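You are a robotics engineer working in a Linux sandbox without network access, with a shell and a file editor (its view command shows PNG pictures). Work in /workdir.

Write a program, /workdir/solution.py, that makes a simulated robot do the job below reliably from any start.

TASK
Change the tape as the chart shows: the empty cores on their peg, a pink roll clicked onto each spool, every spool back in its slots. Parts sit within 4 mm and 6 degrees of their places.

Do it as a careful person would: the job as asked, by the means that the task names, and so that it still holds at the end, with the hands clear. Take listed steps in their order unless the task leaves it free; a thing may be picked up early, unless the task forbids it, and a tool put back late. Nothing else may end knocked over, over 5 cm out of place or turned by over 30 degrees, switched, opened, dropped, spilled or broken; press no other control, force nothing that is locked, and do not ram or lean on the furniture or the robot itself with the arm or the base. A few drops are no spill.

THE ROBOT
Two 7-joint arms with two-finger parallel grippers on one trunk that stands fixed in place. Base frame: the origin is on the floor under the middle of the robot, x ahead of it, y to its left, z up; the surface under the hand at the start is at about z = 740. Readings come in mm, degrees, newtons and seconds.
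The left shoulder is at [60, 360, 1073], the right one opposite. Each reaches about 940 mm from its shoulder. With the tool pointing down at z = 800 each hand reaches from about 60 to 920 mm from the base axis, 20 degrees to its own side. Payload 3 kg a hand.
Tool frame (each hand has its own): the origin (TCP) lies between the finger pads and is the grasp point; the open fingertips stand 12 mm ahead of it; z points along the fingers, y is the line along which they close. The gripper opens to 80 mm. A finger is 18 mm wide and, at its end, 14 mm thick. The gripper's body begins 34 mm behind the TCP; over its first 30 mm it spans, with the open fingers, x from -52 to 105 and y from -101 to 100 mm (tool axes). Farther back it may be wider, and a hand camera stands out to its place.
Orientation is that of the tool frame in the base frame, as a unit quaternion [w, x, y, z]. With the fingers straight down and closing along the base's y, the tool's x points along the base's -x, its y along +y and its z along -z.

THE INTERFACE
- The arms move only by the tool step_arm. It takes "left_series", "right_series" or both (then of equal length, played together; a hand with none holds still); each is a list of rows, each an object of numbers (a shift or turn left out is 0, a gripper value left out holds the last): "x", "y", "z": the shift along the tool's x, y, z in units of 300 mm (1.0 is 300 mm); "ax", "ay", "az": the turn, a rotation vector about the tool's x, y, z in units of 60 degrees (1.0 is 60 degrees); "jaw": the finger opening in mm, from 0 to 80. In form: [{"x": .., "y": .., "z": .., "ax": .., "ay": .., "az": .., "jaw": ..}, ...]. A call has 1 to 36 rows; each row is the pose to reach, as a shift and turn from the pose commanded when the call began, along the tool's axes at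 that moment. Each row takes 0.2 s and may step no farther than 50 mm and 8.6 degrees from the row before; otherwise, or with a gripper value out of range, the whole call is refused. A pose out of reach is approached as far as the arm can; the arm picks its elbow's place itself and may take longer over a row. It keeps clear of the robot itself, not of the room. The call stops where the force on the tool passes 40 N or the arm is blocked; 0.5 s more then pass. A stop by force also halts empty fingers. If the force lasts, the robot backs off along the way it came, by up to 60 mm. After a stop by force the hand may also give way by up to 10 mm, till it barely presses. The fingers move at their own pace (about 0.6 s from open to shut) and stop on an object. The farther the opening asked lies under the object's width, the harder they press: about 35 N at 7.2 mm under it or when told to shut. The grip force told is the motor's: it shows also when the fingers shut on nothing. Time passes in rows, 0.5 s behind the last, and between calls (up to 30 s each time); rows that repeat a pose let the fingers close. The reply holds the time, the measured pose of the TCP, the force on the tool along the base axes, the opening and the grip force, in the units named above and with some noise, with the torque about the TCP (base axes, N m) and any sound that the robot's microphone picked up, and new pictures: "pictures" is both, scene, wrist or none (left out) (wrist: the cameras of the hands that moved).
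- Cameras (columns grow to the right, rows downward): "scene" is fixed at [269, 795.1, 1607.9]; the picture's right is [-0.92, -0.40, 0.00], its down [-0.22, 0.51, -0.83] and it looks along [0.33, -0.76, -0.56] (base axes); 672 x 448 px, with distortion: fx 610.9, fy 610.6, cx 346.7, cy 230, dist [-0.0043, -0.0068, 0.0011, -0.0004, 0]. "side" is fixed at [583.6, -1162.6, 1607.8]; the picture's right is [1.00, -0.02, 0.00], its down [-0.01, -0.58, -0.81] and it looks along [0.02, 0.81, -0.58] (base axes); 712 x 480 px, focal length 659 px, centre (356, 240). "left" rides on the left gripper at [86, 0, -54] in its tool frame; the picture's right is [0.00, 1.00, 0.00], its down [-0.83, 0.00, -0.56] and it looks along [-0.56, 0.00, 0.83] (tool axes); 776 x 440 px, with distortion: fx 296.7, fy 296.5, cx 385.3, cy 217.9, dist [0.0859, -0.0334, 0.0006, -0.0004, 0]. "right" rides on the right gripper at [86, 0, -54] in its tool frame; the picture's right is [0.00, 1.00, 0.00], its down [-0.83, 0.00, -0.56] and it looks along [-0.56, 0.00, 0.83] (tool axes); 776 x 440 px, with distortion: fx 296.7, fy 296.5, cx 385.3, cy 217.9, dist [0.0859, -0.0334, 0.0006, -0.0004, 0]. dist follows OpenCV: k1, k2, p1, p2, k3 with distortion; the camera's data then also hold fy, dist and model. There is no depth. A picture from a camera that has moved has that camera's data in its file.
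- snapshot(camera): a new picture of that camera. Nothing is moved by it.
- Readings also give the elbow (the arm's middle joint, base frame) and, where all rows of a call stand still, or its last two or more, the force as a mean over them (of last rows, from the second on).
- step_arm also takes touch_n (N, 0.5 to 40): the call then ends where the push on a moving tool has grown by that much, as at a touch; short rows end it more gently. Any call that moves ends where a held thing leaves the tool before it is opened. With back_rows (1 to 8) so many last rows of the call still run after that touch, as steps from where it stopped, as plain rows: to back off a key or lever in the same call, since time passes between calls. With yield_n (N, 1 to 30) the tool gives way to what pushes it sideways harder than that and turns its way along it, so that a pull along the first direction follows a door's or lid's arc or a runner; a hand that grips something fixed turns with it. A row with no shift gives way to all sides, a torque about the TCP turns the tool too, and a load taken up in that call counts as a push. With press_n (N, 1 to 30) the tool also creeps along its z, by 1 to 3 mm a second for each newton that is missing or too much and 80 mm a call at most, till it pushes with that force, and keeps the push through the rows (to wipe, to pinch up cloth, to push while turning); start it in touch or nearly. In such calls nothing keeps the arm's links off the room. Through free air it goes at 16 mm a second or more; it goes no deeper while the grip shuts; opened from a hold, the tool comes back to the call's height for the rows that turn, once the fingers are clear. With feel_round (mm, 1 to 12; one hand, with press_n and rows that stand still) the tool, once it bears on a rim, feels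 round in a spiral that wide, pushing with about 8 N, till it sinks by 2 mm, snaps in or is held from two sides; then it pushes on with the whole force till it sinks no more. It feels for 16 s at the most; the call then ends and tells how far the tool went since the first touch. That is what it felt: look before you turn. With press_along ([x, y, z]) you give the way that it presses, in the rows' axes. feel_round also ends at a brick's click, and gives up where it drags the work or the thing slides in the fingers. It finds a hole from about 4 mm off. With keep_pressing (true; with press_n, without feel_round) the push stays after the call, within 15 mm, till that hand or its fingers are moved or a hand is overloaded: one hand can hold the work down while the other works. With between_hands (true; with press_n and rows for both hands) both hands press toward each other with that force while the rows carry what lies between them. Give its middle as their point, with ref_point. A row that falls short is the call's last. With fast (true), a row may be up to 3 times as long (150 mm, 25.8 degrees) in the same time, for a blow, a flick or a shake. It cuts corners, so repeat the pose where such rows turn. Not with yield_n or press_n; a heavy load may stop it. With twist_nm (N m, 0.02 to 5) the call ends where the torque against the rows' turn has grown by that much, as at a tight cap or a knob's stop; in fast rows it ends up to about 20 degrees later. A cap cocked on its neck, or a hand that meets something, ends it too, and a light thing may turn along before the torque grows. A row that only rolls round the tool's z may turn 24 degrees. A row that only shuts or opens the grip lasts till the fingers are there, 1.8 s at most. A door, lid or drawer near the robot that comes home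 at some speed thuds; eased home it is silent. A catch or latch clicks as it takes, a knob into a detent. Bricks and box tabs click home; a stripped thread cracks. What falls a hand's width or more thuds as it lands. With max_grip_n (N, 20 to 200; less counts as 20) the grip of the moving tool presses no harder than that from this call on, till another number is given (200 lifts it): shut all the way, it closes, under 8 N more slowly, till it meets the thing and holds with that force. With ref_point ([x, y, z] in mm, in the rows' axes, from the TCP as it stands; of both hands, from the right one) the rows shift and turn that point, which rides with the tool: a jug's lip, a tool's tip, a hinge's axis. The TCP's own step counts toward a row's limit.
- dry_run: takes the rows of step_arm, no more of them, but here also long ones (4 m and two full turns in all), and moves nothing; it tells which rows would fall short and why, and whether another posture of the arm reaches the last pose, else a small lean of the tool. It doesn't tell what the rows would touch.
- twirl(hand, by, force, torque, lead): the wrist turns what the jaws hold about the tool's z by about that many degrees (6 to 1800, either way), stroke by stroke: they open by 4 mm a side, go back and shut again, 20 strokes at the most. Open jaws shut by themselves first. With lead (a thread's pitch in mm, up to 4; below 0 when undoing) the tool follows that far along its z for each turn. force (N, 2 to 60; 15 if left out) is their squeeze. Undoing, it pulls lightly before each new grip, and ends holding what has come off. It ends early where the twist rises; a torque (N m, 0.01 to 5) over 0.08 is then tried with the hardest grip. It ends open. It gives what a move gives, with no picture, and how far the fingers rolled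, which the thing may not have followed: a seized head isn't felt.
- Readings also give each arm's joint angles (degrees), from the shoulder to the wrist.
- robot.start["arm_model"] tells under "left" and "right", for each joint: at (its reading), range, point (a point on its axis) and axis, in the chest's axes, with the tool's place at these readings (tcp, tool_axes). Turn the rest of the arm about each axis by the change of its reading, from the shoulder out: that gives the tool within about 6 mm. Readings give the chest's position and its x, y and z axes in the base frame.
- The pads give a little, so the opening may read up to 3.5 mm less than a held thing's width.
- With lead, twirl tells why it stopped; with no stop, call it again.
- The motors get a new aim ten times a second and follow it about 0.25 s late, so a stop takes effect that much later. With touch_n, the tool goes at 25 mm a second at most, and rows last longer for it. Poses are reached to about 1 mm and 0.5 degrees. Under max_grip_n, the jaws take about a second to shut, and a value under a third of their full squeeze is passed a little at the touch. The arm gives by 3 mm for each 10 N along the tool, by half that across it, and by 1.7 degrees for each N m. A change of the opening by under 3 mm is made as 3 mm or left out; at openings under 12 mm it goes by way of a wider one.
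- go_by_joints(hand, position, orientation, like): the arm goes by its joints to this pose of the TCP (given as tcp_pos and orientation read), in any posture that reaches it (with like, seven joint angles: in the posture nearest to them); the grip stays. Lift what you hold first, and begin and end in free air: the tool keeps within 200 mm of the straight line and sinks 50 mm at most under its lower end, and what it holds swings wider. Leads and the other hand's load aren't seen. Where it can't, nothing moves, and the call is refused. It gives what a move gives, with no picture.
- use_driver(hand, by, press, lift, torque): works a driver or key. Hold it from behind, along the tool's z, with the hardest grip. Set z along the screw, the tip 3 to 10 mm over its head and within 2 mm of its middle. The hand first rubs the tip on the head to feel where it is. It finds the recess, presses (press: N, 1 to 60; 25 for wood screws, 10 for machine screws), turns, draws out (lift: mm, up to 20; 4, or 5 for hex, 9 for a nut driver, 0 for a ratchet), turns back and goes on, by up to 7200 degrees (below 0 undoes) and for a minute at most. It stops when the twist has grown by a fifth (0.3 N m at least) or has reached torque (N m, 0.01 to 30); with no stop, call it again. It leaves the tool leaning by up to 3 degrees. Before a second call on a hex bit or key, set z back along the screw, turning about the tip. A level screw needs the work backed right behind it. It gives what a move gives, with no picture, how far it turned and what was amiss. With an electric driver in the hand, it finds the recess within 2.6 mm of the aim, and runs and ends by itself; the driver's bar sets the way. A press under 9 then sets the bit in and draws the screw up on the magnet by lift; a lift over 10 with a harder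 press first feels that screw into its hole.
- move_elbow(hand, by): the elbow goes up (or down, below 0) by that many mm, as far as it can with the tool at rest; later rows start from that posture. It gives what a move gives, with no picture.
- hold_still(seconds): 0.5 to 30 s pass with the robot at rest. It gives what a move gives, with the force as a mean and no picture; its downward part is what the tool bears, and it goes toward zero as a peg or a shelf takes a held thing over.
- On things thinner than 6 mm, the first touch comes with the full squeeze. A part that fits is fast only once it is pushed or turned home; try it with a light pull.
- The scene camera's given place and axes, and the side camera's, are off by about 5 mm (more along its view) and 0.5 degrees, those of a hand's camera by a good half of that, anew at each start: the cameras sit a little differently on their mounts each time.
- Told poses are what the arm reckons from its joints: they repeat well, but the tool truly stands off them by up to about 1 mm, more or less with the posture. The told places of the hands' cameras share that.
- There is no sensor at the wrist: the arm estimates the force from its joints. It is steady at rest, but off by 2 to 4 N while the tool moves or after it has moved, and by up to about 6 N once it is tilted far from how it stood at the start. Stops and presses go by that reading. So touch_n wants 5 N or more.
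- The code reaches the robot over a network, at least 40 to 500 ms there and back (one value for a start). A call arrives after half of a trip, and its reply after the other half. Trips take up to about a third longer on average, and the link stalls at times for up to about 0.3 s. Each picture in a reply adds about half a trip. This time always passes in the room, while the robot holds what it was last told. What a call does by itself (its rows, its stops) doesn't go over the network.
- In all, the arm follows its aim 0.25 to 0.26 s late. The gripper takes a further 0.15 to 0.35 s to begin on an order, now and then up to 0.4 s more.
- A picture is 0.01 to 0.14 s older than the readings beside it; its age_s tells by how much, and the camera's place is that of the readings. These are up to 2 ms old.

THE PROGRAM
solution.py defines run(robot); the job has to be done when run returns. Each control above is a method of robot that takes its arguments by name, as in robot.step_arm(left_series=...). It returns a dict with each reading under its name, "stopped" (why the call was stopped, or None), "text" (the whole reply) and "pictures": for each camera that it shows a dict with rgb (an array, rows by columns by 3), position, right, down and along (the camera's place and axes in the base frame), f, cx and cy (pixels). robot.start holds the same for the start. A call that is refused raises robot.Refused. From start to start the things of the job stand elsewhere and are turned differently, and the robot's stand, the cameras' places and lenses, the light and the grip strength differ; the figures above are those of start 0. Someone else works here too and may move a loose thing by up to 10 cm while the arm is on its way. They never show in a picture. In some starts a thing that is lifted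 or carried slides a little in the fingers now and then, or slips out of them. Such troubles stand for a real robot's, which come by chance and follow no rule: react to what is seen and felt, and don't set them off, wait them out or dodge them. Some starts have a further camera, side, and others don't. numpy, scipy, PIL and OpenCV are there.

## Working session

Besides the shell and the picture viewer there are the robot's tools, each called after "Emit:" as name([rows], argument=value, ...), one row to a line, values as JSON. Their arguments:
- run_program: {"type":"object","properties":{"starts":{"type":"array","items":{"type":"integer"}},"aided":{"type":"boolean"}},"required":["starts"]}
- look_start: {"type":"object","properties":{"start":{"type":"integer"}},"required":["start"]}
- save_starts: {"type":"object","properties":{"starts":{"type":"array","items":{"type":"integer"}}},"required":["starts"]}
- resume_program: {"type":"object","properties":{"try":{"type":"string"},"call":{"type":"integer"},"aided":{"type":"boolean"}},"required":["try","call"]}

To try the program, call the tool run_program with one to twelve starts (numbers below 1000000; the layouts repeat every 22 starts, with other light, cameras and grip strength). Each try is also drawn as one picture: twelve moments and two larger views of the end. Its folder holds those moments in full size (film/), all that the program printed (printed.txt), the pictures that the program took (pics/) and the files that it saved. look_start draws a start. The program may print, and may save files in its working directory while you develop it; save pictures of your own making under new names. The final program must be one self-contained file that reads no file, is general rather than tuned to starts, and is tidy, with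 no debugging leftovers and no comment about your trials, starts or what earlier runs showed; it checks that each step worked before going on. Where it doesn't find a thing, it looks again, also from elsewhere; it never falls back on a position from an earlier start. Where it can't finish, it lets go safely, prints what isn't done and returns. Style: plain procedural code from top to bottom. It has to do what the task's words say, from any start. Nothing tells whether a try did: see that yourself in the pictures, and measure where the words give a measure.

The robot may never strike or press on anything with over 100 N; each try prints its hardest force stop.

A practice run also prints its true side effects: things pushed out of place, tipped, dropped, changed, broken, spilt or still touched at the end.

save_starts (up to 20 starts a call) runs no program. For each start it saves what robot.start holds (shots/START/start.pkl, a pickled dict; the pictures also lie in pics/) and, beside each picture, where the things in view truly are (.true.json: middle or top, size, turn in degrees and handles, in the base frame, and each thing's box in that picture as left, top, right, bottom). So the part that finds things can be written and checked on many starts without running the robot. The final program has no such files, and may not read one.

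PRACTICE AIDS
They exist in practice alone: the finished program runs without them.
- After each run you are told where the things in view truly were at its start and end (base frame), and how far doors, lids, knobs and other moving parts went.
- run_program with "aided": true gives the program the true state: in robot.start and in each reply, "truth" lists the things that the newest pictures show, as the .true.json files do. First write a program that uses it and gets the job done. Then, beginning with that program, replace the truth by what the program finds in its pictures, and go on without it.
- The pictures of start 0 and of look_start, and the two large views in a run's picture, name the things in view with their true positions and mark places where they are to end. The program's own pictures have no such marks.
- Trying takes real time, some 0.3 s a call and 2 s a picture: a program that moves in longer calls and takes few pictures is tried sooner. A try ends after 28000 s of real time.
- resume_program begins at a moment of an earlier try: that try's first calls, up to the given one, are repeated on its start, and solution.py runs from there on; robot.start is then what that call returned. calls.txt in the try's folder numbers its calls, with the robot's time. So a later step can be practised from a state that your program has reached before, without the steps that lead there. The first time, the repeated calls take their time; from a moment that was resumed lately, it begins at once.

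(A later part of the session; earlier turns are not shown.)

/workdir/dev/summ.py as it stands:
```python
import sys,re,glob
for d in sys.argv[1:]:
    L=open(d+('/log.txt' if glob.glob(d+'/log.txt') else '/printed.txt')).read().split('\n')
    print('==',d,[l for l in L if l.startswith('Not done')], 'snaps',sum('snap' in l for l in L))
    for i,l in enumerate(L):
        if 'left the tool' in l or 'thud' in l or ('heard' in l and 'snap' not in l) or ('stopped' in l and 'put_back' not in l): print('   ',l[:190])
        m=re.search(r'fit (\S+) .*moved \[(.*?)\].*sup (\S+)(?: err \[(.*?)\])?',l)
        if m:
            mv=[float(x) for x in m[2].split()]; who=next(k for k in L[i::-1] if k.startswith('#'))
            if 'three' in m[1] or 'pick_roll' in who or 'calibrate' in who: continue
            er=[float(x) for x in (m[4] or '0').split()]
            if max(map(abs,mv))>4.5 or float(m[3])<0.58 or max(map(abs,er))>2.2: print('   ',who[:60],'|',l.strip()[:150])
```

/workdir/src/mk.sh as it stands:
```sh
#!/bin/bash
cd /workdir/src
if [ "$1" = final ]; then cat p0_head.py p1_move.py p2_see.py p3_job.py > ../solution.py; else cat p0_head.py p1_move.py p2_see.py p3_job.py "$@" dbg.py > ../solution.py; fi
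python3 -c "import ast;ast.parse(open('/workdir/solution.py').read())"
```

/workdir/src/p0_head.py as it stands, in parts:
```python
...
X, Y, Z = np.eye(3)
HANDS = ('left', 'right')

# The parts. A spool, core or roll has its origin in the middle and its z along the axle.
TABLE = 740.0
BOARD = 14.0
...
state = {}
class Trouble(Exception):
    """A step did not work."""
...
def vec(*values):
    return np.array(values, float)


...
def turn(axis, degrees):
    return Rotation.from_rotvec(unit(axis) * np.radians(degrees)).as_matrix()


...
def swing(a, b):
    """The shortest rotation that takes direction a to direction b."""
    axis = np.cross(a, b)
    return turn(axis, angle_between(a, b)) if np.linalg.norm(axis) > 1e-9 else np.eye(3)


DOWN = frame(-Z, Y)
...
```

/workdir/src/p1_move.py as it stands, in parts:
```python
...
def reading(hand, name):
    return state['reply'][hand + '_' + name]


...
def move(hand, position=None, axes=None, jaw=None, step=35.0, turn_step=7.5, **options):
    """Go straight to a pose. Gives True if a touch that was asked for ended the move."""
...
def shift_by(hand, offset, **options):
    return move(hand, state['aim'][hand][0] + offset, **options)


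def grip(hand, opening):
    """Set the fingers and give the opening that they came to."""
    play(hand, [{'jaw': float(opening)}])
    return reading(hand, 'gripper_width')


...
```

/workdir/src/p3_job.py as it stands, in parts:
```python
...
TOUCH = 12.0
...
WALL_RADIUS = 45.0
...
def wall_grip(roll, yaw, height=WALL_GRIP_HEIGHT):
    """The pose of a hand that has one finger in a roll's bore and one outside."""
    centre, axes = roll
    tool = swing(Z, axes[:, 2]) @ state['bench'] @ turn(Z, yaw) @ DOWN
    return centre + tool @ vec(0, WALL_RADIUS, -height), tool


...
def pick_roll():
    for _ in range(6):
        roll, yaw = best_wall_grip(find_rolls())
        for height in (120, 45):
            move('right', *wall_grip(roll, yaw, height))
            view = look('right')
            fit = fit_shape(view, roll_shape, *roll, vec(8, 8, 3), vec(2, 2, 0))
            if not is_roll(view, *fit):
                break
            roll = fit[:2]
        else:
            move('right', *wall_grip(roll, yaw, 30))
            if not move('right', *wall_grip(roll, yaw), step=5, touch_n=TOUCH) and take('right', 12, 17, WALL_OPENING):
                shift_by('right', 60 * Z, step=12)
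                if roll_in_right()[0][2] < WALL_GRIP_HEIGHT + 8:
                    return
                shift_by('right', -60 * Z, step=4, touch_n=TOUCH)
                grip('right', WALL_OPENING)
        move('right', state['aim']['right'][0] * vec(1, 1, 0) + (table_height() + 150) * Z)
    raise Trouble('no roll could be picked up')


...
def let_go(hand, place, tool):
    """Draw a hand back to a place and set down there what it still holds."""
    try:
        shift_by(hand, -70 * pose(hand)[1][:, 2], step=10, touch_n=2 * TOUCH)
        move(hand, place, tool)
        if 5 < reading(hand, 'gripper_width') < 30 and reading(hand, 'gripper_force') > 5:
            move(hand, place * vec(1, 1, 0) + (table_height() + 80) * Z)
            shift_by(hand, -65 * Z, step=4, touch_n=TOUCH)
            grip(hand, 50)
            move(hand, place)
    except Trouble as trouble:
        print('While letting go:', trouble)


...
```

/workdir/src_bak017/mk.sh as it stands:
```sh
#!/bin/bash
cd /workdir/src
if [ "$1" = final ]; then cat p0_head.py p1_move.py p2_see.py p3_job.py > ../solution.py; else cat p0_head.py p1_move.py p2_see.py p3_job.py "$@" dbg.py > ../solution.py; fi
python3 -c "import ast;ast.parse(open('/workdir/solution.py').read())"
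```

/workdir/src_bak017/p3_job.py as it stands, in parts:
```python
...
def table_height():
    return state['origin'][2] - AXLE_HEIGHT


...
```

```bash
cd /workdir/src; python3 - <<'E'
def rep(a,b,n=1):
    global s
    assert s.count(a)==n,(a,s.count(a))
    s=s.replace(a,b)
s=open('p3_job.py').read()
rep('''    """The pose of a hand that has one finger in a roll's bore and one outside."""
    centre, axes = roll
    tool = swing(Z, axes[:, 2]) @ state['bench'] @ turn(Z, yaw) @ DOWN
    return centre + tool @ vec(0, WALL_RADIUS, -height), tool
''','''    """The pose of a hand with one finger in a roll's bore and one outside. It leans out to a far roll."""
    centre, axes = roll
    tool = swing(Z, axes[:, 2]) @ state['bench'] @ turn(Z, yaw) @ DOWN
    wall = centre + WALL_RADIUS * tool[:, 1]
    lean = np.clip(0.3 * (np.linalg.norm((wall - RIGHT_SHOULDER)[:2]) - UPRIGHT_REACH), 0, 15)
    tool = tool @ turn(X, lean)
    return wall - (height + 0.2 * lean) * tool[:, 2], tool
''')
rep('''        for height in (120, 45):''','''        for height in (120, 55):''')
rep('''            move('right', *wall_grip(roll, yaw, 30))
            if not move('right', *wall_grip(roll, yaw), step=5, touch_n=TOUCH)''','''            move('right', *wall_grip(roll, yaw, 50))
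            if not move('right', *wall_grip(roll, yaw), step=5, touch_n=TOUCH)''')
rep('''            move(hand, place * vec(1, 1, 0) + (table_height() + 80) * Z)
            shift_by(hand, -65 * Z, step=4, touch_n=TOUCH)
            grip(hand, 50)
''','''            move(hand, place * vec(1, 1, 0) + (table_height() + 130) * Z)
            shift_by(hand, -115 * Z, step=4, touch_n=TOUCH)
            grip(hand, reading(hand, 'gripper_width') + 8)
''')
open('p3_job.py','w').write(s)
s=open('p0_head.py').read()
rep('''HANDS = ('left', 'right')
''','''HANDS = ('left', 'right')
RIGHT_SHOULDER = np.array([60.0, -360.0, 1073.0])
UPRIGHT_REACH = 785.0
''')
open('p0_head.py','w').write(s)
E
cat > /tmp/lean.py <<'E'

UPRIGHT_REACH = 560.0
_ph = press_home
_n = [0]
def press_home():
    _n[0] += 1
    _ph()
    if _n[0] == 3: raise Trouble('test')
E
./mk.sh /tmp/lean.py
```

```text
(no output)
```

Emit:
run_program(starts=[5], aided=true)

```text
start 5: the program crashed; ended at 127 s after 69 calls; force stops 0; side effects: td hub2 is still touched; picture: runs/023_start5/film.png
truly, at the start (base frame, mm): tape spool middle [708.0, 78.0, 825.0], turned 155.0 degrees; empty core middle [708.0, 78.0, 824.0], turned 108.0 degrees; tape spool middle [708.0, 0.0, 825.0], turned 155.0 degrees; empty core middle [708.0, 0.0, 824.0], turned 108.0 degrees; tape spool middle [708.0, -78.0, 825.0], turned 156.0 degrees; empty core middle [708.0, -78.0, 824.0], turned 108.0 degrees; pink tape roll middle [625.0, -223.0, 752.0], turned -77.0 degrees; pink tape roll middle [887.0, -262.0, 752.0], turned -16.0 degrees; pink tape roll middle [634.0, -378.0, 752.0], turned 108.0 degrees; wide tape dispenser middle [676.0, 61.0, 797.0], turned -90.0 degrees; coupler ring middle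 [656.0, 360.0, 748.0], turned -90.0 degrees
truly, at the end (base frame, mm): tape spool middle [708.0, 78.0, 825.0], turned -180.0 degrees; empty core middle [708.0, 78.0, 824.0], turned 180.0 degrees; tape spool middle [708.0, 0.0, 825.0], turned -180.0 degrees; empty core middle [708.0, 0.0, 824.0], turned 180.0 degrees; tape spool middle [649.0, -20.0, 999.0], turned -15.0 degrees; empty core middle [676.0, 197.0, 766.0], turned 87.0 degrees; pink tape roll middle [649.0, -33.0, 997.0], turned 177.0 degrees; pink tape roll middle [887.0, -262.0, 752.0], turned -16.0 degrees; pink tape roll middle [634.0, -378.0, 752.0], turned 108.0 degrees; wide tape dispenser middle [676.0, 61.0, 797.0], turned -90.0 degrees; tape chart middle [996.0, 52.0, 873.0], turned -93.0 degrees; coupler ring middle [656.0, 360.0, 748.0], turned -90.0 degrees
Traceback (most recent call last):
  File "solution.py", line 1035, in run
    _run(robot)
    ~~~~^^^^^^^
  File "solution.py", line 962, in run
    press_home()
    ~~~~~~~~~~^^
  File "solution.py", line 976, in press_home
    _n[0] += 1
TypeError: can only concatenate str (not "int") to str
```

```bash
cd /workdir/src; sed -i 's/_n\b/_cnt/g' /tmp/lean.py; ./mk.sh /tmp/lean.py
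```

```text
(no output)
```

Emit:
run_program(starts=[5], aided=true)

```text
start 5: the program ran to its end; ended at 480 s after 259 calls; force stops 0; side effects: none; picture: runs/024_start5/film.png
truly, at the start (base frame, mm): tape spool middle [708.0, 78.0, 825.0], turned 155.0 degrees; empty core middle [708.0, 78.0, 824.0], turned 108.0 degrees; tape spool middle [708.0, 0.0, 825.0], turned 155.0 degrees; empty core middle [708.0, 0.0, 824.0], turned 108.0 degrees; tape spool middle [708.0, -78.0, 825.0], turned 156.0 degrees; empty core middle [708.0, -78.0, 824.0], turned 108.0 degrees; pink tape roll middle [625.0, -223.0, 752.0], turned -77.0 degrees; pink tape roll middle [887.0, -262.0, 752.0], turned -16.0 degrees; pink tape roll middle [634.0, -378.0, 752.0], turned 108.0 degrees; wide tape dispenser middle [676.0, 61.0, 797.0], turned -90.0 degrees; coupler ring middle [656.0, 360.0, 748.0], turned -90.0 degrees
truly, at the end (base frame, mm): tape spool middle [533.0, 286.0, 761.0], turned 88.0 degrees; empty core middle [675.0, 192.0, 814.0], turned 87.0 degrees; tape spool middle [708.0, -1.0, 825.0], turned 179.0 degrees; empty core middle [675.0, 198.0, 790.0], turned 103.0 degrees; tape spool middle [707.0, -79.0, 825.0], turned 0.0 degrees; empty core middle [676.0, 192.0, 766.0], turned 90.0 degrees; pink tape roll middle [707.0, -79.0, 825.0], turned 180.0 degrees; pink tape roll middle [533.0, 286.0, 761.0], turned 101.0 degrees; pink tape roll middle [708.0, -1.0, 825.0], turned -1.0 degrees; coupler ring middle [656.0, 360.0, 748.0], turned -90.0 degrees; coupler ring middle [656.0, 420.0, 748.0], turned -90.0 degrees; gold icing tip middle [756.0, 375.0, 767.0], turned -90.0 degrees; coupler ring middle [656.0, 480.0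, 748.0], turned -90.0 degrees; silver icing tip middle [756.0, 425.0, 767.0], turned -90.0 degrees; nozzle stand middle [756.0, 425.0, 751.0], turned -90.0 degrees; wide tape dispenser middle [676.0, 62.0, 797.0], turned -90.0 degrees
Not done: the tape of 1 of the 3 spools is not changed, as test.
```

```bash
cd /workdir; python3 dev/summ.py runs/024_start5 | grep -v press_home; grep "pick_roll\|slide_roll_on/move" -A1 runs/024_start5/log.txt | grep -v "^--" | tail -26 | cut -c1-170
```

```text
== runs/024_start5 ['Not done: the tape of 1 of the 3 spools is not changed, as test.'] snaps 3
    #38 66 l tilt_over/carry/move [676.2 196.1 882.1] F [1.1, 1.6, -0.8] w 14.7 q [40, 32, -28, 107, 20, 46, -88] ['heard: thud']
    #230 421 look v060_r slide_roll_on/roll_in_right/look   | fit roll_shape [648.9 -98.1 999.2] moved [0.2 4.9 0.6] lean [-1.   1.3] sup 0.85 err [ 0.9 -0.1 -0.8]
    #255 476 l let_go/shift_by/move [540.3 291.5 776.2] F [-1.4, 1.5, 0.3] w 14.7 q [23, 25, -12, 138, 18, 18, -95] ["stopped in row 26 (left hand): the force on the tool changed by as much as w
#137 250 r fetch_roll/pick_roll/move [ 589.9 -378.4  758. ] F [1.0, -0.4, 0.9] w 35.6 q [-4, 32, 1, 129, -3, 19, -90] 
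#138 251 r pick_roll/take/grip [ 589.8 -378.4  757.8] F [0.8, -0.1, 1.4] w 14.7 q [-4, 32, 1, 129, -3, 19, -90] 
#139 253 r pick_roll/shift_by/move [ 589.6 -378.5  818.2] F [0.8, -0.6, -1.2] w 14.7 q [-4, 23, 2, 131, -2, 26, -90] 
#140 254 look v037_r pick_roll/roll_in_right/look roll [634, -378, 812] t0 
      fit roll_shape [ 634.  -378.2  811.1] moved [-0.5  0.4  0.2] lean [-0.1  0. ] sup 0.90 err [ 0.  -0.2 -0.9]
#141 258 r fetch_roll/slide_roll_on/move [ 647.4 -229.6  974.3] F [-0.3, -0.4, 1.1] w 14.7 q [18, 15, -6, 114, 2, 51, 11] 
#142 261 r fetch_roll/slide_roll_on/move [ 648.5 -111.1 1044.1] F [-1.6, -3.5, 0.3] w 14.7 q [-3, 24, 9, 112, 91, 84, -47] 
#143 263 look v038_l slide_roll_on/spool_in_left/look spool [650, -20, 999] t90 | roll [648, -104, 1000] t90 
#215 388 r pick_roll/find_rolls/move [ 565.9 -289.8  999. ] F [1.0, 0.1, 0.7] w 35.6 q [12, -1, -4, 131, 0, 50, 8] 
#216 389 look v055_r pick_roll/find_rolls/look spool [649, -21, 999] t90 
      fit roll_shape [ 886.5 -265.2  748.8] moved [ 0.5  0.8 -1.2] lean [0.2 0. ] sup 0.57 err [-0.5 -3.2 -3.2]
#217 397 r fetch_roll/pick_roll/move [ 810.3 -266.7  868. ] F [-0.4, -0.6, 0.9] w 35.6 q [1, 44, 8, 88, -13, 34, -74] 
#218 398 look v056_r fetch_roll/pick_roll/look  
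      fit roll_shape [ 886.9 -263.3  750.9] moved [0.3 1.9 2. ] lean [-0.5 -0. ] sup 0.99 err [-0.1 -1.3 -1.1]
#219 400 r fetch_roll/pick_roll/move [ 826.7 -262.   806.9] F [1.1, 0.2, 1.6] w 35.6 q [2, 54, 6, 81, -14, 31, -73] 
#220 401 look v057_r fetch_roll/pick_roll/look  
      fit roll_shape [ 886.4 -262.9  750.7] moved [-0.5  0.4 -0.2] lean [ 0.2 -0. ] sup 0.93 err [-0.6 -0.9 -1.3]
#221 402 r fetch_roll/pick_roll/move [ 827.5 -262.4  802.7] F [0.6, -0.4, 1.3] w 35.6 q [2, 54, 7, 80, -13, 31, -74] 
#222 405 r fetch_roll/pick_roll/move [ 839.2 -262.2  760.1] F [-0.2, -0.4, 2.6] w 35.6 q [2, 62, 6, 73, -14, 30, -74] 
#223 406 r pick_roll/take/grip [ 839.1 -262.2  762.8] F [-0.4, 0.2, 5.2] w 14.5 q [2, 62, 6, 74, -14, 31, -74] 
#224 408 r pick_roll/shift_by/move [ 839.2 -262.9  819.7] F [1.3, -1.6, 0.1] w 14.5 q [2, 55, 8, 77, -13, 34, -74] 
#225 410 look v058_r pick_roll/roll_in_right/look roll [885, -263, 821] t14 
      fit roll_shape [ 885.3 -262.8  820.1] moved [ 0.6  0.3 -5. ] lean [-1.2  1.5] sup 0.87 err [ 0.3  0.2 -0.9]
#226 414 r fetch_roll/slide_roll_on/move [ 648.3 -229.8  973.6] F [-0.5, 0.0, -0.5] w 14.5 q [20, 15, -8, 113, 2, 51, 11] 
#227 417 r fetch_roll/slide_roll_on/move [ 648.6 -109.6 1044.2] F [-1.4, -2.6, 1.1] w 14.5 q [-4, 24, 10, 112, 91, 83, -46] 
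#228 418 look v059_l slide_roll_on/spool_in_left/look roll [648, -98, 1000] t91 
```

```bash
cd /workdir/src; ./mk.sh
```

```text
(no output)
```

Emit:
run_program(starts=[200,201,202,203,204,205,206,207,208,209,210,211], aided=true)

```text
start 200: the program ran to its end; ended at 472 s after 292 calls; force stops 0; side effects: none; picture: runs/025_start200/film.png
truly, at the start (base frame, mm): tape spool middle [708.0, 78.0, 825.0], turned 155.0 degrees; empty core middle [708.0, 78.0, 824.0], turned 108.0 degrees; tape spool middle [708.0, 0.0, 825.0], turned 155.0 degrees; empty core middle [708.0, 0.0, 824.0], turned 108.0 degrees; tape spool middle [708.0, -78.0, 825.0], turned 156.0 degrees; empty core middle [708.0, -78.0, 824.0], turned 108.0 degrees; pink tape roll middle [627.0, -219.0, 752.0], turned -89.0 degrees; pink tape roll middle [786.0, -215.0, 752.0], turned 17.0 degrees; pink tape roll middle [723.0, -377.0, 752.0], turned 105.0 degrees; wide tape dispenser middle [676.0, 61.0, 797.0], turned -90.0 degrees; coupler ring middle [656.0, 360.0, 748.0], turned -90.0 degrees; gold icing tip middle [756.0, 375.0, 767.0], turned -90.0 degrees; coupler ring middle [656.0, 420.0, 748.0], turned -90.0 degrees; silver icing tip middle [756.0, 425.0, 767.0], turned -90.0 degrees
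truly, at the end (base frame, mm): tape spool middle [707.0, 78.0, 825.0], turned 0.0 degrees; empty core middle [673.0, 194.0, 814.0], turned 87.0 degrees; tape spool middle [708.0, -1.0, 825.0], turned -180.0 degrees; empty core middle [673.0, 195.0, 790.0], turned 94.0 degrees; tape spool middle [707.0, -79.0, 825.0], turned 0.0 degrees; empty core middle [677.0, 198.0, 766.0], turned 87.0 degrees; pink tape roll middle [707.0, -79.0, 825.0], turned 180.0 degrees; pink tape roll middle [707.0, 78.0, 825.0], turned 0.0 degrees; pink tape roll middle [708.0, -1.0, 825.0], turned 0.0 degrees; coupler ring middle [656.0, 360.0, 748.0], turned -90.0 degrees; gold icing tip middle [756.0, 375.0, 767.0], turned -90.0 degrees; coupler ring middle [656.0, 420.0, 748.0], turned -90.0 degrees; silver icing tip middle [756.0, 425.0, 767.0], turned -90.0 degrees; wide tape dispenser middle [676.0, 62.0, 797.0], turned -90.0 degrees; nozzle stand middle [756.0, 425.0, 751.0], turned -90.0 degrees; black icing tip middle [756.0, 475.0, 767.0], turned -90.0 degrees

start 201: the program ran to its end; ended at 454 s after 282 calls; force stops 0; side effects: none; picture: runs/025_start201/film.png
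truly, at the start (base frame, mm): tape spool middle [708.0, 78.0, 825.0], turned 155.0 degrees; empty core middle [708.0, 78.0, 824.0], turned 108.0 degrees; tape spool middle [708.0, 0.0, 825.0], turned 155.0 degrees; empty core middle [708.0, 0.0, 824.0], turned 108.0 degrees; tape spool middle [708.0, -78.0, 825.0], turned 156.0 degrees; empty core middle [708.0, -78.0, 824.0], turned 108.0 degrees; pink tape roll middle [616.0, -208.0, 752.0], turned -92.0 degrees; pink tape roll middle [746.0, -216.0, 752.0], turned -90.0 degrees; pink tape roll middle [733.0, -356.0, 752.0], turned 50.0 degrees; wide tape dispenser middle [676.0, 61.0, 797.0], turned -90.0 degrees; coupler ring middle [656.0, 360.0, 748.0], turned -90.0 degrees; gold icing tip middle [756.0, 375.0, 767.0], turned -90.0 degrees; coupler ring middle [656.0, 420.0, 748.0], turned -90.0 degrees; silver icing tip middle [756.0, 425.0, 767.0], turned -90.0 degrees; nozzle stand middle [756.0, 425.0, 751.0], turned -90.0 degrees; tape chart middle [961.0, 16.0, 873.0], turned -80.0 degrees
truly, at the end (base frame, mm): tape spool middle [709.0, 77.0, 825.0], turned -180.0 degrees; empty core middle [677.0, 194.0, 814.0], turned 92.0 degrees; tape spool middle [708.0, 0.0, 825.0], turned 0.0 degrees; empty core middle [677.0, 193.0, 790.0], turned 91.0 degrees; tape spool middle [708.0, -78.0, 825.0], turned 0.0 degrees; empty core middle [675.0, 198.0, 766.0], turned 93.0 degrees; pink tape roll middle [709.0, 77.0, 825.0], turned -180.0 degrees; pink tape roll middle [708.0, 0.0, 825.0], turned 180.0 degrees; pink tape roll middle [708.0, -78.0, 825.0], turned 0.0 degrees; gold icing tip middle [756.0, 375.0, 767.0], turned -90.0 degrees; wide tape dispenser middle [676.0, 62.0, 797.0], turned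 -90.0 degrees; nozzle stand middle [756.0, 425.0, 751.0], turned -90.0 degrees; tape chart middle [961.0, 16.0, 873.0], turned -80.0 degrees; bucket lid middle [753.0, -706.0, 1038.0], turned 0.0 degrees

start 202: the program ran to its end; ended at 409 s after 273 calls; force stops 0; side effects: none; picture: runs/025_start202/film.png
truly, at the start (base frame, mm): tape spool middle [708.0, 78.0, 825.0], turned 155.0 degrees; empty core middle [708.0, 78.0, 824.0], turned 108.0 degrees; tape spool middle [708.0, 0.0, 825.0], turned 155.0 degrees; empty core middle [708.0, 0.0, 824.0], turned 108.0 degrees; tape spool middle [708.0, -78.0, 825.0], turned 156.0 degrees; empty core middle [708.0, -78.0, 824.0], turned 108.0 degrees; pink tape roll middle [541.0, -226.0, 752.0], turned -70.0 degrees; pink tape roll middle [725.0, -224.0, 752.0], turned -73.0 degrees; pink tape roll middle [817.0, -378.0, 752.0], turned 50.0 degrees; wide tape dispenser middle [676.0, 61.0, 797.0], turned -90.0 degrees; coupler ring middle [656.0, 360.0, 748.0], turned -90.0 degrees; coupler ring middle [656.0, 420.0, 748.0], turned -90.0 degrees; gold icing tip middle [756.0, 375.0, 767.0], turned -90.0 degrees; silver icing tip middle [756.0, 425.0, 767.0], turned -90.0 degrees; coupler ring middle [656.0, 480.0, 748.0], turned -90.0 degrees; nozzle stand middle [756.0, 425.0, 751.0], turned -90.0 degrees
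truly, at the end (base frame, mm): tape spool middle [708.0, 77.0, 825.0], turned 180.0 degrees; empty core middle [675.0, 192.0, 814.0], turned 98.0 degrees; tape spool middle [707.0, -1.0, 825.0], turned 0.0 degrees; empty core middle [675.0, 198.0, 790.0], turned 87.0 degrees; tape spool middle [708.0, -77.0, 825.0], turned 179.0 degrees; empty core middle [677.0, 193.0, 766.0], turned 81.0 degrees; pink tape roll middle [708.0, -77.0, 825.0], turned 179.0 degrees; pink tape roll middle [707.0, -1.0, 825.0], turned 180.0 degrees; pink tape roll middle [708.0, 77.0, 825.0], turned 0.0 degrees; gold icing tip middle [756.0, 375.0, 767.0], turned -90.0 degrees; coupler ring middle [656.0, 420.0, 748.0], turned -90.0 degrees; silver icing tip middle [756.0, 425.0, 767.0], turned -90.0 degrees; wide tape dispenser middle [676.0, 62.0, 797.0], turned -90.0 degrees; nozzle stand middle [756.0, 425.0, 751.0], turned -90.0 degrees; coupler ring middle [656.0, 480.0, 748.0], turned -90.0 degrees; black icing tip middle [756.0, 475.0, 767.0], turned -90.0 degrees

start 203: the program ran to its end; ended at 404 s after 264 calls; force stops 0; side effects: none; picture: runs/025_start203/film.png
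truly, at the start (base frame, mm): tape spool middle [708.0, 78.0, 825.0], turned 155.0 degrees; empty core middle [708.0, 78.0, 824.0], turned 108.0 degrees; tape spool middle [708.0, 0.0, 825.0], turned 155.0 degrees; empty core middle [708.0, 0.0, 824.0], turned 108.0 degrees; tape spool middle [708.0, -78.0, 825.0], turned 156.0 degrees; empty core middle [708.0, -78.0, 824.0], turned 108.0 degrees; pink tape roll middle [625.0, -223.0, 752.0], turned -77.0 degrees; pink tape roll middle [887.0, -262.0, 752.0], turned -16.0 degrees; pink tape roll middle [634.0, -378.0, 752.0], turned 108.0 degrees; wide tape dispenser middle [676.0, 61.0, 797.0], turned -90.0 degrees; coupler ring middle [656.0, 360.0, 748.0], turned -90.0 degrees; gold icing tip middle [756.0, 375.0, 767.0], turned -90.0 degrees; coupler ring middle [656.0, 420.0, 748.0], turned -90.0 degrees; silver icing tip middle [756.0, 425.0, 767.0], turned -90.0 degrees; nozzle stand middle [756.0, 425.0, 751.0], turned -90.0 degrees
truly, at the end (base frame, mm): tape spool middle [707.0, 77.0, 825.0], turned 0.0 degrees; empty core middle [675.0, 198.0, 814.0], turned 91.0 degrees; tape spool middle [708.0, 0.0, 825.0], turned 179.0 degrees; empty core middle [675.0, 192.0, 790.0], turned 89.0 degrees; tape spool middle [708.0, -77.0, 825.0], turned 0.0 degrees; empty core middle [677.0, 198.0, 766.0], turned 87.0 degrees; pink tape roll middle [708.0, -77.0, 825.0], turned 180.0 degrees; pink tape roll middle [707.0, 77.0, 825.0], turned 180.0 degrees; pink tape roll middle [708.0, 0.0, 825.0], turned -1.0 degrees; coupler ring middle [656.0, 360.0, 748.0], turned -90.0 degrees; gold icing tip middle [756.0, 375.0, 767.0], turned -90.0 degrees; coupler ring middle [656.0, 420.0, 748.0], turned -90.0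 degrees; silver icing tip middle [756.0, 425.0, 767.0], turned -90.0 degrees; wide tape dispenser middle [676.0, 62.0, 797.0], turned -90.0 degrees; nozzle stand middle [756.0, 425.0, 751.0], turned -90.0 degrees; coupler ring middle [656.0, 480.0, 748.0], turned -90.0 degrees

start 204: the program ran to its end; ended at 394 s after 264 calls; force stops 0; side effects: none; picture: runs/025_start204/film.png
truly, at the start (base frame, mm): tape spool middle [708.0, 78.0, 825.0], turned 155.0 degrees; empty core middle [708.0, 78.0, 824.0], turned 108.0 degrees; tape spool middle [708.0, 0.0, 825.0], turned 155.0 degrees; empty core middle [708.0, 0.0, 824.0], turned 108.0 degrees; tape spool middle [708.0, -78.0, 825.0], turned 156.0 degrees; empty core middle [708.0, -78.0, 824.0], turned 108.0 degrees; pink tape roll middle [599.0, -308.0, 752.0], turned 122.0 degrees; pink tape roll middle [787.0, -214.0, 752.0], turned -84.0 degrees; pink tape roll middle [775.0, -351.0, 752.0], turned -95.0 degrees; wide tape dispenser middle [676.0, 61.0, 797.0], turned -90.0 degrees; tape chart middle [965.0, 101.0, 873.0], turned -88.0 degrees; coupler ring middle [656.0, 360.0, 748.0], turned -90.0 degrees; gold icing tip middle [756.0, 375.0, 767.0], turned -90.0 degrees; silver icing tip middle [756.0, 425.0, 767.0], turned -90.0 degrees; bucket lid middle [753.0, -706.0, 1038.0], turned 0.0 degrees; coupler ring middle [656.0, 420.0, 748.0], turned -90.0 degrees
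truly, at the end (base frame, mm): tape spool middle [708.0, 77.0, 825.0], turned 179.0 degrees; empty core middle [675.0, 192.0, 814.0], turned 90.0 degrees; tape spool middle [707.0, -1.0, 825.0], turned 0.0 degrees; empty core middle [676.0, 198.0, 790.0], turned 96.0 degrees; tape spool middle [707.0, -79.0, 825.0], turned 0.0 degrees; empty core middle [679.0, 195.0, 766.0], turned 78.0 degrees; pink tape roll middle [707.0, -1.0, 825.0], turned 0.0 degrees; pink tape roll middle [708.0, 77.0, 825.0], turned 180.0 degrees; pink tape roll middle [707.0, -79.0, 825.0], turned 180.0 degrees; coupler ring middle [656.0, 360.0, 748.0], turned -90.0 degrees; gold icing tip middle [756.0, 375.0, 767.0], turned -90.0 degrees; coupler ring middle [656.0, 420.0, 748.0], turned -90.0 degrees; silver icing tip middle [756.0, 425.0, 767.0], turned -90.0 degrees; wide tape dispenser middle [676.0, 62.0, 797.0], turned -90.0 degrees; nozzle stand middle [756.0, 425.0, 751.0], turned -90.0 degrees; black icing tip middle [756.0, 475.0, 767.0], turned -90.0 degrees

start 205: the program ran to its end; ended at 427 s after 264 calls; force stops 0; side effects: none; picture: runs/025_start205/film.png
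truly, at the start (base frame, mm): tape spool middle [708.0, 78.0, 825.0], turned 155.0 degrees; empty core middle [708.0, 78.0, 824.0], turned 108.0 degrees; tape spool middle [708.0, 0.0, 825.0], turned 155.0 degrees; empty core middle [708.0, 0.0, 824.0], turned 108.0 degrees; tape spool middle [708.0, -78.0, 825.0], turned 156.0 degrees; empty core middle [708.0, -78.0, 824.0], turned 108.0 degrees; pink tape roll middle [582.0, -215.0, 752.0], turned -91.0 degrees; pink tape roll middle [828.0, -288.0, 752.0], turned -85.0 degrees; pink tape roll middle [650.0, -360.0, 752.0], turned 73.0 degrees; wide tape dispenser middle [676.0, 61.0, 797.0], turned -90.0 degrees; bucket lid middle [753.0, -706.0, 1038.0], turned 0.0 degrees; coupler ring middle [656.0, 360.0, 748.0], turned -90.0 degrees
truly, at the end (base frame, mm): tape spool middle [708.0, 78.0, 825.0], turned 0.0 degrees; empty core middle [676.0, 192.0, 814.0], turned 98.0 degrees; tape spool middle [707.0, 0.0, 825.0], turned 0.0 degrees; empty core middle [677.0, 197.0, 790.0], turned 90.0 degrees; tape spool middle [709.0, -77.0, 825.0], turned 179.0 degrees; empty core middle [675.0, 197.0, 766.0], turned 80.0 degrees; pink tape roll middle [707.0, 0.0, 825.0], turned 180.0 degrees; pink tape roll middle [708.0, 78.0, 825.0], turned 180.0 degrees; pink tape roll middle [709.0, -77.0, 825.0], turned -1.0 degrees; coupler ring middle [656.0, 360.0, 748.0], turned -90.0 degrees; gold icing tip middle [756.0, 375.0, 767.0], turned -90.0 degrees; coupler ring middle [656.0, 420.0, 748.0], turned -90.0 degrees; silver icing tip middle [756.0, 425.0, 767.0], turned -90.0 degrees; wide tape dispenser middle [676.0, 62.0, 797.0], turned -90.0 degrees; nozzle stand middle [756.0, 425.0, 751.0], turned -90.0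 degrees; black icing tip middle [756.0, 475.0, 767.0], turned -90.0 degrees

start 206: the program ran to its end; ended at 249 s after 168 calls; force stops 0; side effects: none; picture: runs/025_start206/film.png
truly, at the start (base frame, mm): tape spool middle [708.0, 78.0, 825.0], turned 155.0 degrees; empty core middle [708.0, 78.0, 824.0], turned 108.0 degrees; tape spool middle [708.0, 0.0, 825.0], turned 155.0 degrees; empty core middle [708.0, 0.0, 824.0], turned 108.0 degrees; tape spool middle [708.0, -78.0, 825.0], turned 156.0 degrees; empty core middle [708.0, -78.0, 824.0], turned 108.0 degrees; pink tape roll middle [612.0, -204.0, 752.0], turned -91.0 degrees; pink tape roll middle [739.0, -237.0, 752.0], turned -89.0 degrees; pink tape roll middle [587.0, -370.0, 752.0], turned 177.0 degrees; wide tape dispenser middle [676.0, 61.0, 797.0], turned -90.0 degrees; coupler ring middle [656.0, 360.0, 748.0], turned -90.0 degrees
truly, at the end (base frame, mm): tape spool middle [709.0, 78.0, 825.0], turned -180.0 degrees; empty core middle [709.0, 78.0, 824.0], turned 180.0 degrees; tape spool middle [537.0, 290.0, 761.0], turned 90.0 degrees; empty core middle [677.0, 194.0, 790.0], turned 93.0 degrees; tape spool middle [707.0, -78.0, 825.0], turned 0.0 degrees; empty core middle [677.0, 198.0, 766.0], turned 90.0 degrees; pink tape roll middle [611.0, -209.0, 752.0], turned 169.0 degrees; pink tape roll middle [739.0, -237.0, 752.0], turned -89.0 degrees; pink tape roll middle [707.0, -78.0, 825.0], turned -173.0 degrees; gold icing tip middle [756.0, 375.0, 767.0], turned -90.0 degrees; coupler ring middle [656.0, 480.0, 748.0], turned -90.0 degrees; silver icing tip middle [756.0, 425.0, 767.0], turned -90.0 degrees; nozzle stand middle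 [756.0, 425.0, 751.0], turned -90.0 degrees; wide tape dispenser middle [676.0, 62.0, 797.0], turned -90.0 degrees; black icing tip middle [756.0, 475.0, 767.0], turned -90.0 degrees; tape chart middle [925.0, -80.0, 873.0], turned -87.0 degrees
Not done: the tape of 2 of the 3 spools is not changed, as the roll is not seen on the spool.

start 207: the program ran to its end; ended at 424 s after 264 calls; force stops 0; side effects: none; picture: runs/025_start207/film.png
truly, at the start (base frame, mm): tape spool middle [708.0, 28.0, 825.0], turned 155.0 degrees; empty core middle [708.0, 28.0, 824.0], turned 108.0 degrees; tape spool middle [708.0, -50.0, 825.0], turned 155.0 degrees; empty core middle [708.0, -50.0, 824.0], turned 108.0 degrees; tape spool middle [708.0, -128.0, 825.0], turned 156.0 degrees; empty core middle [708.0, -128.0, 824.0], turned 108.0 degrees; pink tape roll middle [614.0, -268.0, 752.0], turned -89.0 degrees; pink tape roll middle [758.0, -307.0, 752.0], turned 92.0 degrees; pink tape roll middle [614.0, -417.0, 752.0], turned -56.0 degrees; wide tape dispenser middle [676.0, 11.0, 797.0], turned -90.0 degrees; coupler ring middle [656.0, 310.0, 748.0], turned -90.0 degrees; coupler ring middle [656.0, 370.0, 748.0], turned -90.0 degrees; gold icing tip middle [756.0, 325.0, 767.0], turned -90.0 degrees; silver icing tip middle [756.0, 375.0, 767.0], turned -90.0 degrees; bucket lid middle [753.0, -756.0, 1038.0], turned 0.0 degrees; coupler ring middle [656.0, 430.0, 748.0], turned -90.0 degrees
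truly, at the end (base frame, mm): tape spool middle [708.0, 27.0, 825.0], turned 180.0 degrees; empty core middle [676.0, 142.0, 814.0], turned 91.0 degrees; tape spool middle [707.0, -51.0, 825.0], turned 0.0 degrees; empty core middle [678.0, 145.0, 790.0], turned 83.0 degrees; tape spool middle [707.0, -129.0, 825.0], turned 0.0 degrees; empty core middle [675.0, 148.0, 766.0], turned 88.0 degrees; pink tape roll middle [707.0, -129.0, 825.0], turned 180.0 degrees; pink tape roll middle [708.0, 27.0, 825.0], turned 0.0 degrees; pink tape roll middle [707.0, -51.0, 825.0], turned 180.0 degrees; coupler ring middle [656.0, 310.0, 748.0], turned -90.0 degrees; gold icing tip middle [756.0, 325.0, 767.0], turned -90.0 degrees; coupler ring middle [656.0, 370.0, 748.0], turned -90.0 degrees; silver icing tip middle [756.0, 375.0, 767.0], turned -90.0 degrees; wide tape dispenser middle [676.0, 12.0, 797.0], turned -90.0 degrees; nozzle stand middle [756.0, 375.0, 751.0], turned -90.0 degrees; coupler ring middle [656.0, 430.0, 748.0], turned -90.0 degrees

start 208: the program ran to its end; ended at 425 s after 271 calls; force stops 0; side effects: none; picture: runs/025_start208/film.png
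truly, at the start (base frame, mm): tape spool middle [708.0, 78.0, 825.0], turned 155.0 degrees; empty core middle [708.0, 78.0, 824.0], turned 108.0 degrees; tape spool middle [708.0, 0.0, 825.0], turned 155.0 degrees; empty core middle [708.0, 0.0, 824.0], turned 108.0 degrees; tape spool middle [708.0, -78.0, 825.0], turned 156.0 degrees; empty core middle [708.0, -78.0, 824.0], turned 108.0 degrees; pink tape roll middle [582.0, -212.0, 752.0], turned 97.0 degrees; pink tape roll middle [779.0, -256.0, 752.0], turned -3.0 degrees; pink tape roll middle [590.0, -370.0, 752.0], turned -87.0 degrees; wide tape dispenser middle [676.0, 61.0, 797.0], turned -90.0 degrees
truly, at the end (base frame, mm): tape spool middle [708.0, 78.0, 825.0], turned 179.0 degrees; empty core middle [674.0, 194.0, 814.0], turned 98.0 degrees; tape spool middle [708.0, -1.0, 825.0], turned 0.0 degrees; empty core middle [678.0, 193.0, 790.0], turned 87.0 degrees; tape spool middle [707.0, -79.0, 825.0], turned 0.0 degrees; empty core middle [678.0, 196.0, 766.0], turned 103.0 degrees; pink tape roll middle [707.0, -79.0, 825.0], turned 0.0 degrees; pink tape roll middle [708.0, -1.0, 825.0], turned 0.0 degrees; pink tape roll middle [708.0, 78.0, 825.0], turned 179.0 degrees; coupler ring middle [656.0, 360.0, 748.0], turned -90.0 degrees; gold icing tip middle [756.0, 375.0, 767.0], turned -90.0 degrees; coupler ring middle [656.0, 420.0, 748.0], turned -90.0 degrees; silver icing tip middle [756.0, 425.0, 767.0], turned -90.0 degrees; wide tape dispenser middle [676.0, 62.0, 797.0], turned -90.0 degrees; nozzle stand middle [756.0, 425.0, 751.0], turned -90.0 degrees; black icing tip middle [756.0, 475.0, 767.0], turned -90.0 degrees

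start 209: the program ran to its end; ended at 478 s after 276 calls; force stops 0; side effects: none; picture: runs/025_start209/film.png
truly, at the start (base frame, mm): tape spool middle [708.0, 78.0, 825.0], turned 155.0 degrees; empty core middle [708.0, 78.0, 824.0], turned 108.0 degrees; tape spool middle [708.0, 0.0, 825.0], turned 155.0 degrees; empty core middle [708.0, 0.0, 824.0], turned 108.0 degrees; tape spool middle [708.0, -78.0, 825.0], turned 156.0 degrees; empty core middle [708.0, -78.0, 824.0], turned 108.0 degrees; pink tape roll middle [600.0, -210.0, 752.0], turned -95.0 degrees; pink tape roll middle [824.0, -223.0, 752.0], turned -89.0 degrees; pink tape roll middle [711.0, -357.0, 752.0], turned -76.0 degrees; wide tape dispenser middle [676.0, 61.0, 797.0], turned -90.0 degrees; coupler ring middle [656.0, 360.0, 748.0], turned -90.0 degrees; gold icing tip middle [756.0, 375.0, 767.0], turned -90.0 degrees; coupler ring middle [656.0, 420.0, 748.0], turned -90.0 degrees
truly, at the end (base frame, mm): tape spool middle [708.0, 77.0, 825.0], turned 179.0 degrees; empty core middle [675.0, 194.0, 814.0], turned 88.0 degrees; tape spool middle [707.0, 1.0, 825.0], turned 0.0 degrees; empty core middle [679.0, 195.0, 790.0], turned 92.0 degrees; tape spool middle [707.0, -79.0, 825.0], turned 0.0 degrees; empty core middle [673.0, 194.0, 766.0], turned 100.0 degrees; pink tape roll middle [707.0, 1.0, 825.0], turned -180.0 degrees; pink tape roll middle [708.0, 77.0, 825.0], turned 180.0 degrees; pink tape roll middle [707.0, -79.0, 825.0], turned 180.0 degrees; coupler ring middle [656.0, 360.0, 748.0], turned -90.0 degrees; gold icing tip middle [756.0, 375.0, 767.0], turned -90.0 degrees; coupler ring middle [656.0, 420.0, 748.0],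 turned -90.0 degrees; silver icing tip middle [756.0, 425.0, 767.0], turned -90.0 degrees; wide tape dispenser middle [676.0, 62.0, 797.0], turned -90.0 degrees; nozzle stand middle [756.0, 425.0, 751.0], turned -90.0 degrees; black icing tip middle [756.0, 475.0, 767.0], turned -90.0 degrees

start 210: the program ran to its end; ended at 494 s after 264 calls; force stops 0; side effects: none; picture: runs/025_start210/film.png
truly, at the start (base frame, mm): tape spool middle [708.0, 78.0, 825.0], turned 155.0 degrees; empty core middle [708.0, 78.0, 824.0], turned 108.0 degrees; tape spool middle [708.0, 0.0, 825.0], turned 155.0 degrees; empty core middle [708.0, 0.0, 824.0], turned 108.0 degrees; tape spool middle [708.0, -78.0, 825.0], turned 156.0 degrees; empty core middle [708.0, -78.0, 824.0], turned 108.0 degrees; pink tape roll middle [619.0, -221.0, 752.0], turned -174.0 degrees; pink tape roll middle [757.0, -233.0, 752.0], turned -90.0 degrees; pink tape roll middle [605.0, -365.0, 752.0], turned 30.0 degrees; wide tape dispenser middle [676.0, 61.0, 797.0], turned -90.0 degrees; coupler ring middle [656.0, 360.0, 748.0], turned -90.0 degrees
truly, at the end (base frame, mm): tape spool middle [708.0, 77.0, 825.0], turned 180.0 degrees; empty core middle [677.0, 193.0, 814.0], turned 90.0 degrees; tape spool middle [708.0, -1.0, 825.0], turned 180.0 degrees; empty core middle [675.0, 198.0, 790.0], turned 103.0 degrees; tape spool middle [707.0, -79.0, 825.0], turned 0.0 degrees; empty core middle [673.0, 196.0, 766.0], turned 87.0 degrees; pink tape roll middle [708.0, -1.0, 825.0], turned 0.0 degrees; pink tape roll middle [708.0, 77.0, 825.0], turned 180.0 degrees; pink tape roll middle [707.0, -79.0, 825.0], turned 0.0 degrees; coupler ring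 middle [656.0, 360.0, 748.0], turned -90.0 degrees; gold icing tip middle [756.0, 375.0, 767.0], turned -90.0 degrees; coupler ring middle [656.0, 420.0, 748.0], turned -90.0 degrees; silver icing tip middle [756.0, 425.0, 767.0], turned -90.0 degrees; wide tape dispenser middle [676.0, 62.0, 797.0], turned -90.0 degrees; nozzle stand middle [756.0, 425.0, 751.0], turned -90.0 degrees; black icing tip middle [756.0, 475.0, 767.0], turned -90.0 degrees

start 211: the program ran to its end; ended at 423 s after 264 calls; force stops 0; side effects: none; picture: runs/025_start211/film.png
truly, at the start (base frame, mm): tape spool middle [708.0, 78.0, 825.0], turned 155.0 degrees; empty core middle [708.0, 78.0, 824.0], turned 108.0 degrees; tape spool middle [708.0, 0.0, 825.0], turned 155.0 degrees; empty core middle [708.0, 0.0, 824.0], turned 108.0 degrees; tape spool middle [708.0, -78.0, 825.0], turned 156.0 degrees; empty core middle [708.0, -78.0, 824.0], turned 108.0 degrees; pink tape roll middle [603.0, -211.0, 752.0], turned -83.0 degrees; pink tape roll middle [768.0, -286.0, 752.0], turned 90.0 degrees; pink tape roll middle [619.0, -350.0, 752.0], turned -94.0 degrees; wide tape dispenser middle [676.0, 61.0, 797.0], turned -90.0 degrees; coupler ring middle [656.0, 360.0, 748.0], turned -90.0 degrees
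truly, at the end (base frame, mm): tape spool middle [708.0, 78.0, 825.0], turned 180.0 degrees; empty core middle [675.0, 193.0, 814.0], turned 93.0 degrees; tape spool middle [708.0, 0.0, 825.0], turned 180.0 degrees; empty core middle [678.0, 196.0, 790.0], turned 69.0 degrees; tape spool middle [708.0, -78.0, 825.0], turned 180.0 degrees; empty core middle [673.0, 195.0, 766.0], turned 75.0 degrees; pink tape roll middle [708.0, 78.0, 825.0], turned 180.0 degrees; pink tape roll middle [708.0, 0.0, 825.0], turned 0.0 degrees; pink tape roll middle [708.0, -78.0, 825.0], turned 180.0 degrees; gold icing tip middle [756.0, 375.0, 767.0], turned -90.0 degrees; coupler ring middle [656.0, 420.0, 748.0], turned -90.0 degrees; silver icing tip middle [756.0, 425.0, 767.0], turned -90.0 degrees; wide tape dispenser middle [676.0, 62.0, 797.0], turned -90.0 degrees; nozzle stand middle [756.0, 425.0, 751.0], turned -90.0 degrees; black icing tip middle [756.0, 475.0, 767.0], turned -90.0 degrees; coupler ring middle [656.0, 480.0, 748.0], turned -90.0 degrees
```

```bash
cd /workdir; python3 dev/summ.py runs/025_* | grep -v "press_home/look\|heard: thud" | sed 's/ q \[[^]]*\]//' | cut -c1-200; echo; grep -n "press_home" -A3 runs/025_start206/log.txt | sed 's/ q \[[^]]*\]//' | tail -14 | cut -c1-200
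```

```text
== runs/025_start200 [] snaps 3
    #258 416 look v066_r slide_roll_on/roll_in_right/look   | fit roll_shape [650.7 -97.7 999.9] moved [0.6 5.4 0.2] lean [ 0.4 -1.3] sup 0.82 err [ 0.7  0.3 -0.1]
    #265 425 look v069_l fetch_roll/slide_roll_on/look roll [650 | fit roll_behind_spool_shape [ 650.2  -30.8 1000. ] moved [0.  5.4 0.4] lean [-0.4  0.2] sup 0.86 err [0.2 0.2 1. ]
== runs/025_start201 [] snaps 3
    #54 88 r pick_roll/shift_by/move [ 688.1 -355.8  818.7] F [0.8, 0.3, -0.2] w 0.0 ['stopped in row 5 (right hand): the held thing left the tool; the commanded
== runs/025_start202 [] snaps 3
== runs/025_start203 [] snaps 3
== runs/025_start204 [] snaps 3
    #93 139 look v025_r put_back/look spool [707, -79, 825] t90  | fit <lambda> [707.  -79.9 827.6] moved [-1.2 -1.1  1.9] lean [-0.2 -0.2] sup 0.98 err [-0.  -0.9  2.6]
    #178 264 look v046_r put_back/look spool [707, -1, 825] t90  | fit <lambda> [707.2  -2.  827.8] moved [-1.1 -1.2  2.2] lean [-0.1  0.1] sup 0.97 err [ 0.2 -1.   2.8]
    #263 390 look v067_r put_back/look spool [708, 77, 825] t90  | fit <lambda> [707.9  77.  827.7] moved [-0.5 -0.2  2. ] lean [-0.4  0.2] sup 1.00 err [-0.1  0.   2.7]
== runs/025_start205 [] snaps 3
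    #93 152 look v025_r put_back/look spool [708, -77, 825] t90  | fit <lambda> [708.7 -77.4 828.6] moved [-0.3  0.4  3.6] lean [-1.5 -0.1] sup 0.80 err [ 0.7 -0.4  3.6]
== runs/025_start206 ['Not done: the tape of 2 of the 3 spools is not changed, as the roll is not seen on the spool.'] snaps 1
    #62 89 look v019_l fetch_roll/slide_roll_on/look spool [647, | fit roll_behind_spool_shape [ 649.3  -75.4 1001.4] moved [ 0.4 -0.8  2.3] lean [-0.5 -0.6] sup 0.93 err [0.3 0.6 2.4]
    #64 92 look v020_l fetch_roll/slide_roll_on/look roll [648,  | fit roll_behind_spool_shape [648.8 -52.3 999.5] moved [-0.5  0.2 -0.3] lean [-0.7 -0.5] sup 0.91 err [0.8 0.7 2.5]
    #67 95 look v021_l fetch_roll/slide_roll_on/look spool [648, | fit roll_behind_spool_shape [648.8 -35.6 999.8] moved [ 0.3 -1.   0.7] lean [-0.8 -0.6] sup 0.89 err [0.8 0.4 2.8]
    #147 211 look v040_l fetch_roll/slide_roll_on/look   | fit roll_behind_spool_shape [ 649.3  -75.4 1002. ] moved [ 0.5 -0.7  2.2] lean [-0.6 -0.6] sup 0.98 err [0.3 0.6 3. ]
    #149 213 look v041_l fetch_roll/slide_roll_on/look   | fit roll_behind_spool_shape [648.5 -52.5 999.4] moved [-0.1 -0.3 -0.7] lean [-0.7 -0.5] sup 0.91 err [0.5 0.5 2.4]
    #152 217 look v042_l fetch_roll/slide_roll_on/look spool [64 | fit roll_behind_spool_shape [649.  -36.5 999.5] moved [ 0.  -1.6  0.4] lean [-1.  -0.7] sup 0.90 err [1.  0.5 2.5]
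    #164 245 l let_go/shift_by/move [537.4 290.3 777.6] F [-1.1, -0.2, 0.9] w 14.9 ["stopped in row 25 (left hand): the force on the tool changed by as much as w
== runs/025_start207 [] snaps 3
== runs/025_start208 [] snaps 3
== runs/025_start209 [] snaps 3
    #141 243 r fetch_roll/slide_roll_on/move [ 581.6 -215.   861.9] F [-2.2, -0.6, -0.3] w 0.0 ['stopped in row 4 (right hand): the held thing left the tool; the c
== runs/025_start210 [] snaps 3
== runs/025_start211 [] snaps 3

116-#80 116 look v023_r pass_to_right/look spool [648, -20, 997] t90 | roll [648, -20, 997] t90 
--
219:#155 221 r press_home/move [648.6 -84.2 999.9] F [-0.7, -0.7, -0.4] w 78.9 
220:#156 222 look v043_r press_home/look roll [650, -80, 923] t89 
221-      fit roll_shape [ 647.   -32.9 1003.7] moved [-1.4 -2.5  3.9] lean [1.1 1. ] sup 0.19 
222-      fit roll_shape [ 649.5  -32.6 1002.4] moved [ 1.1 -2.2  2.6] lean [0.6 4.1] sup 0.19 
223-      fit roll_shape [ 648.7  -34.  1003.5] moved [ 0.3 -3.6  3.7] lean [0.5 0.3] sup 0.22 
--
227:    press_home()
228-    ~~~~~~~~~~^^
229:  File "solution.py", line 849, in press_home
230-    raise Trouble('the roll is not seen on the spool')
231-<run_path>.Trouble: the roll is not seen on the spool
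232-
```

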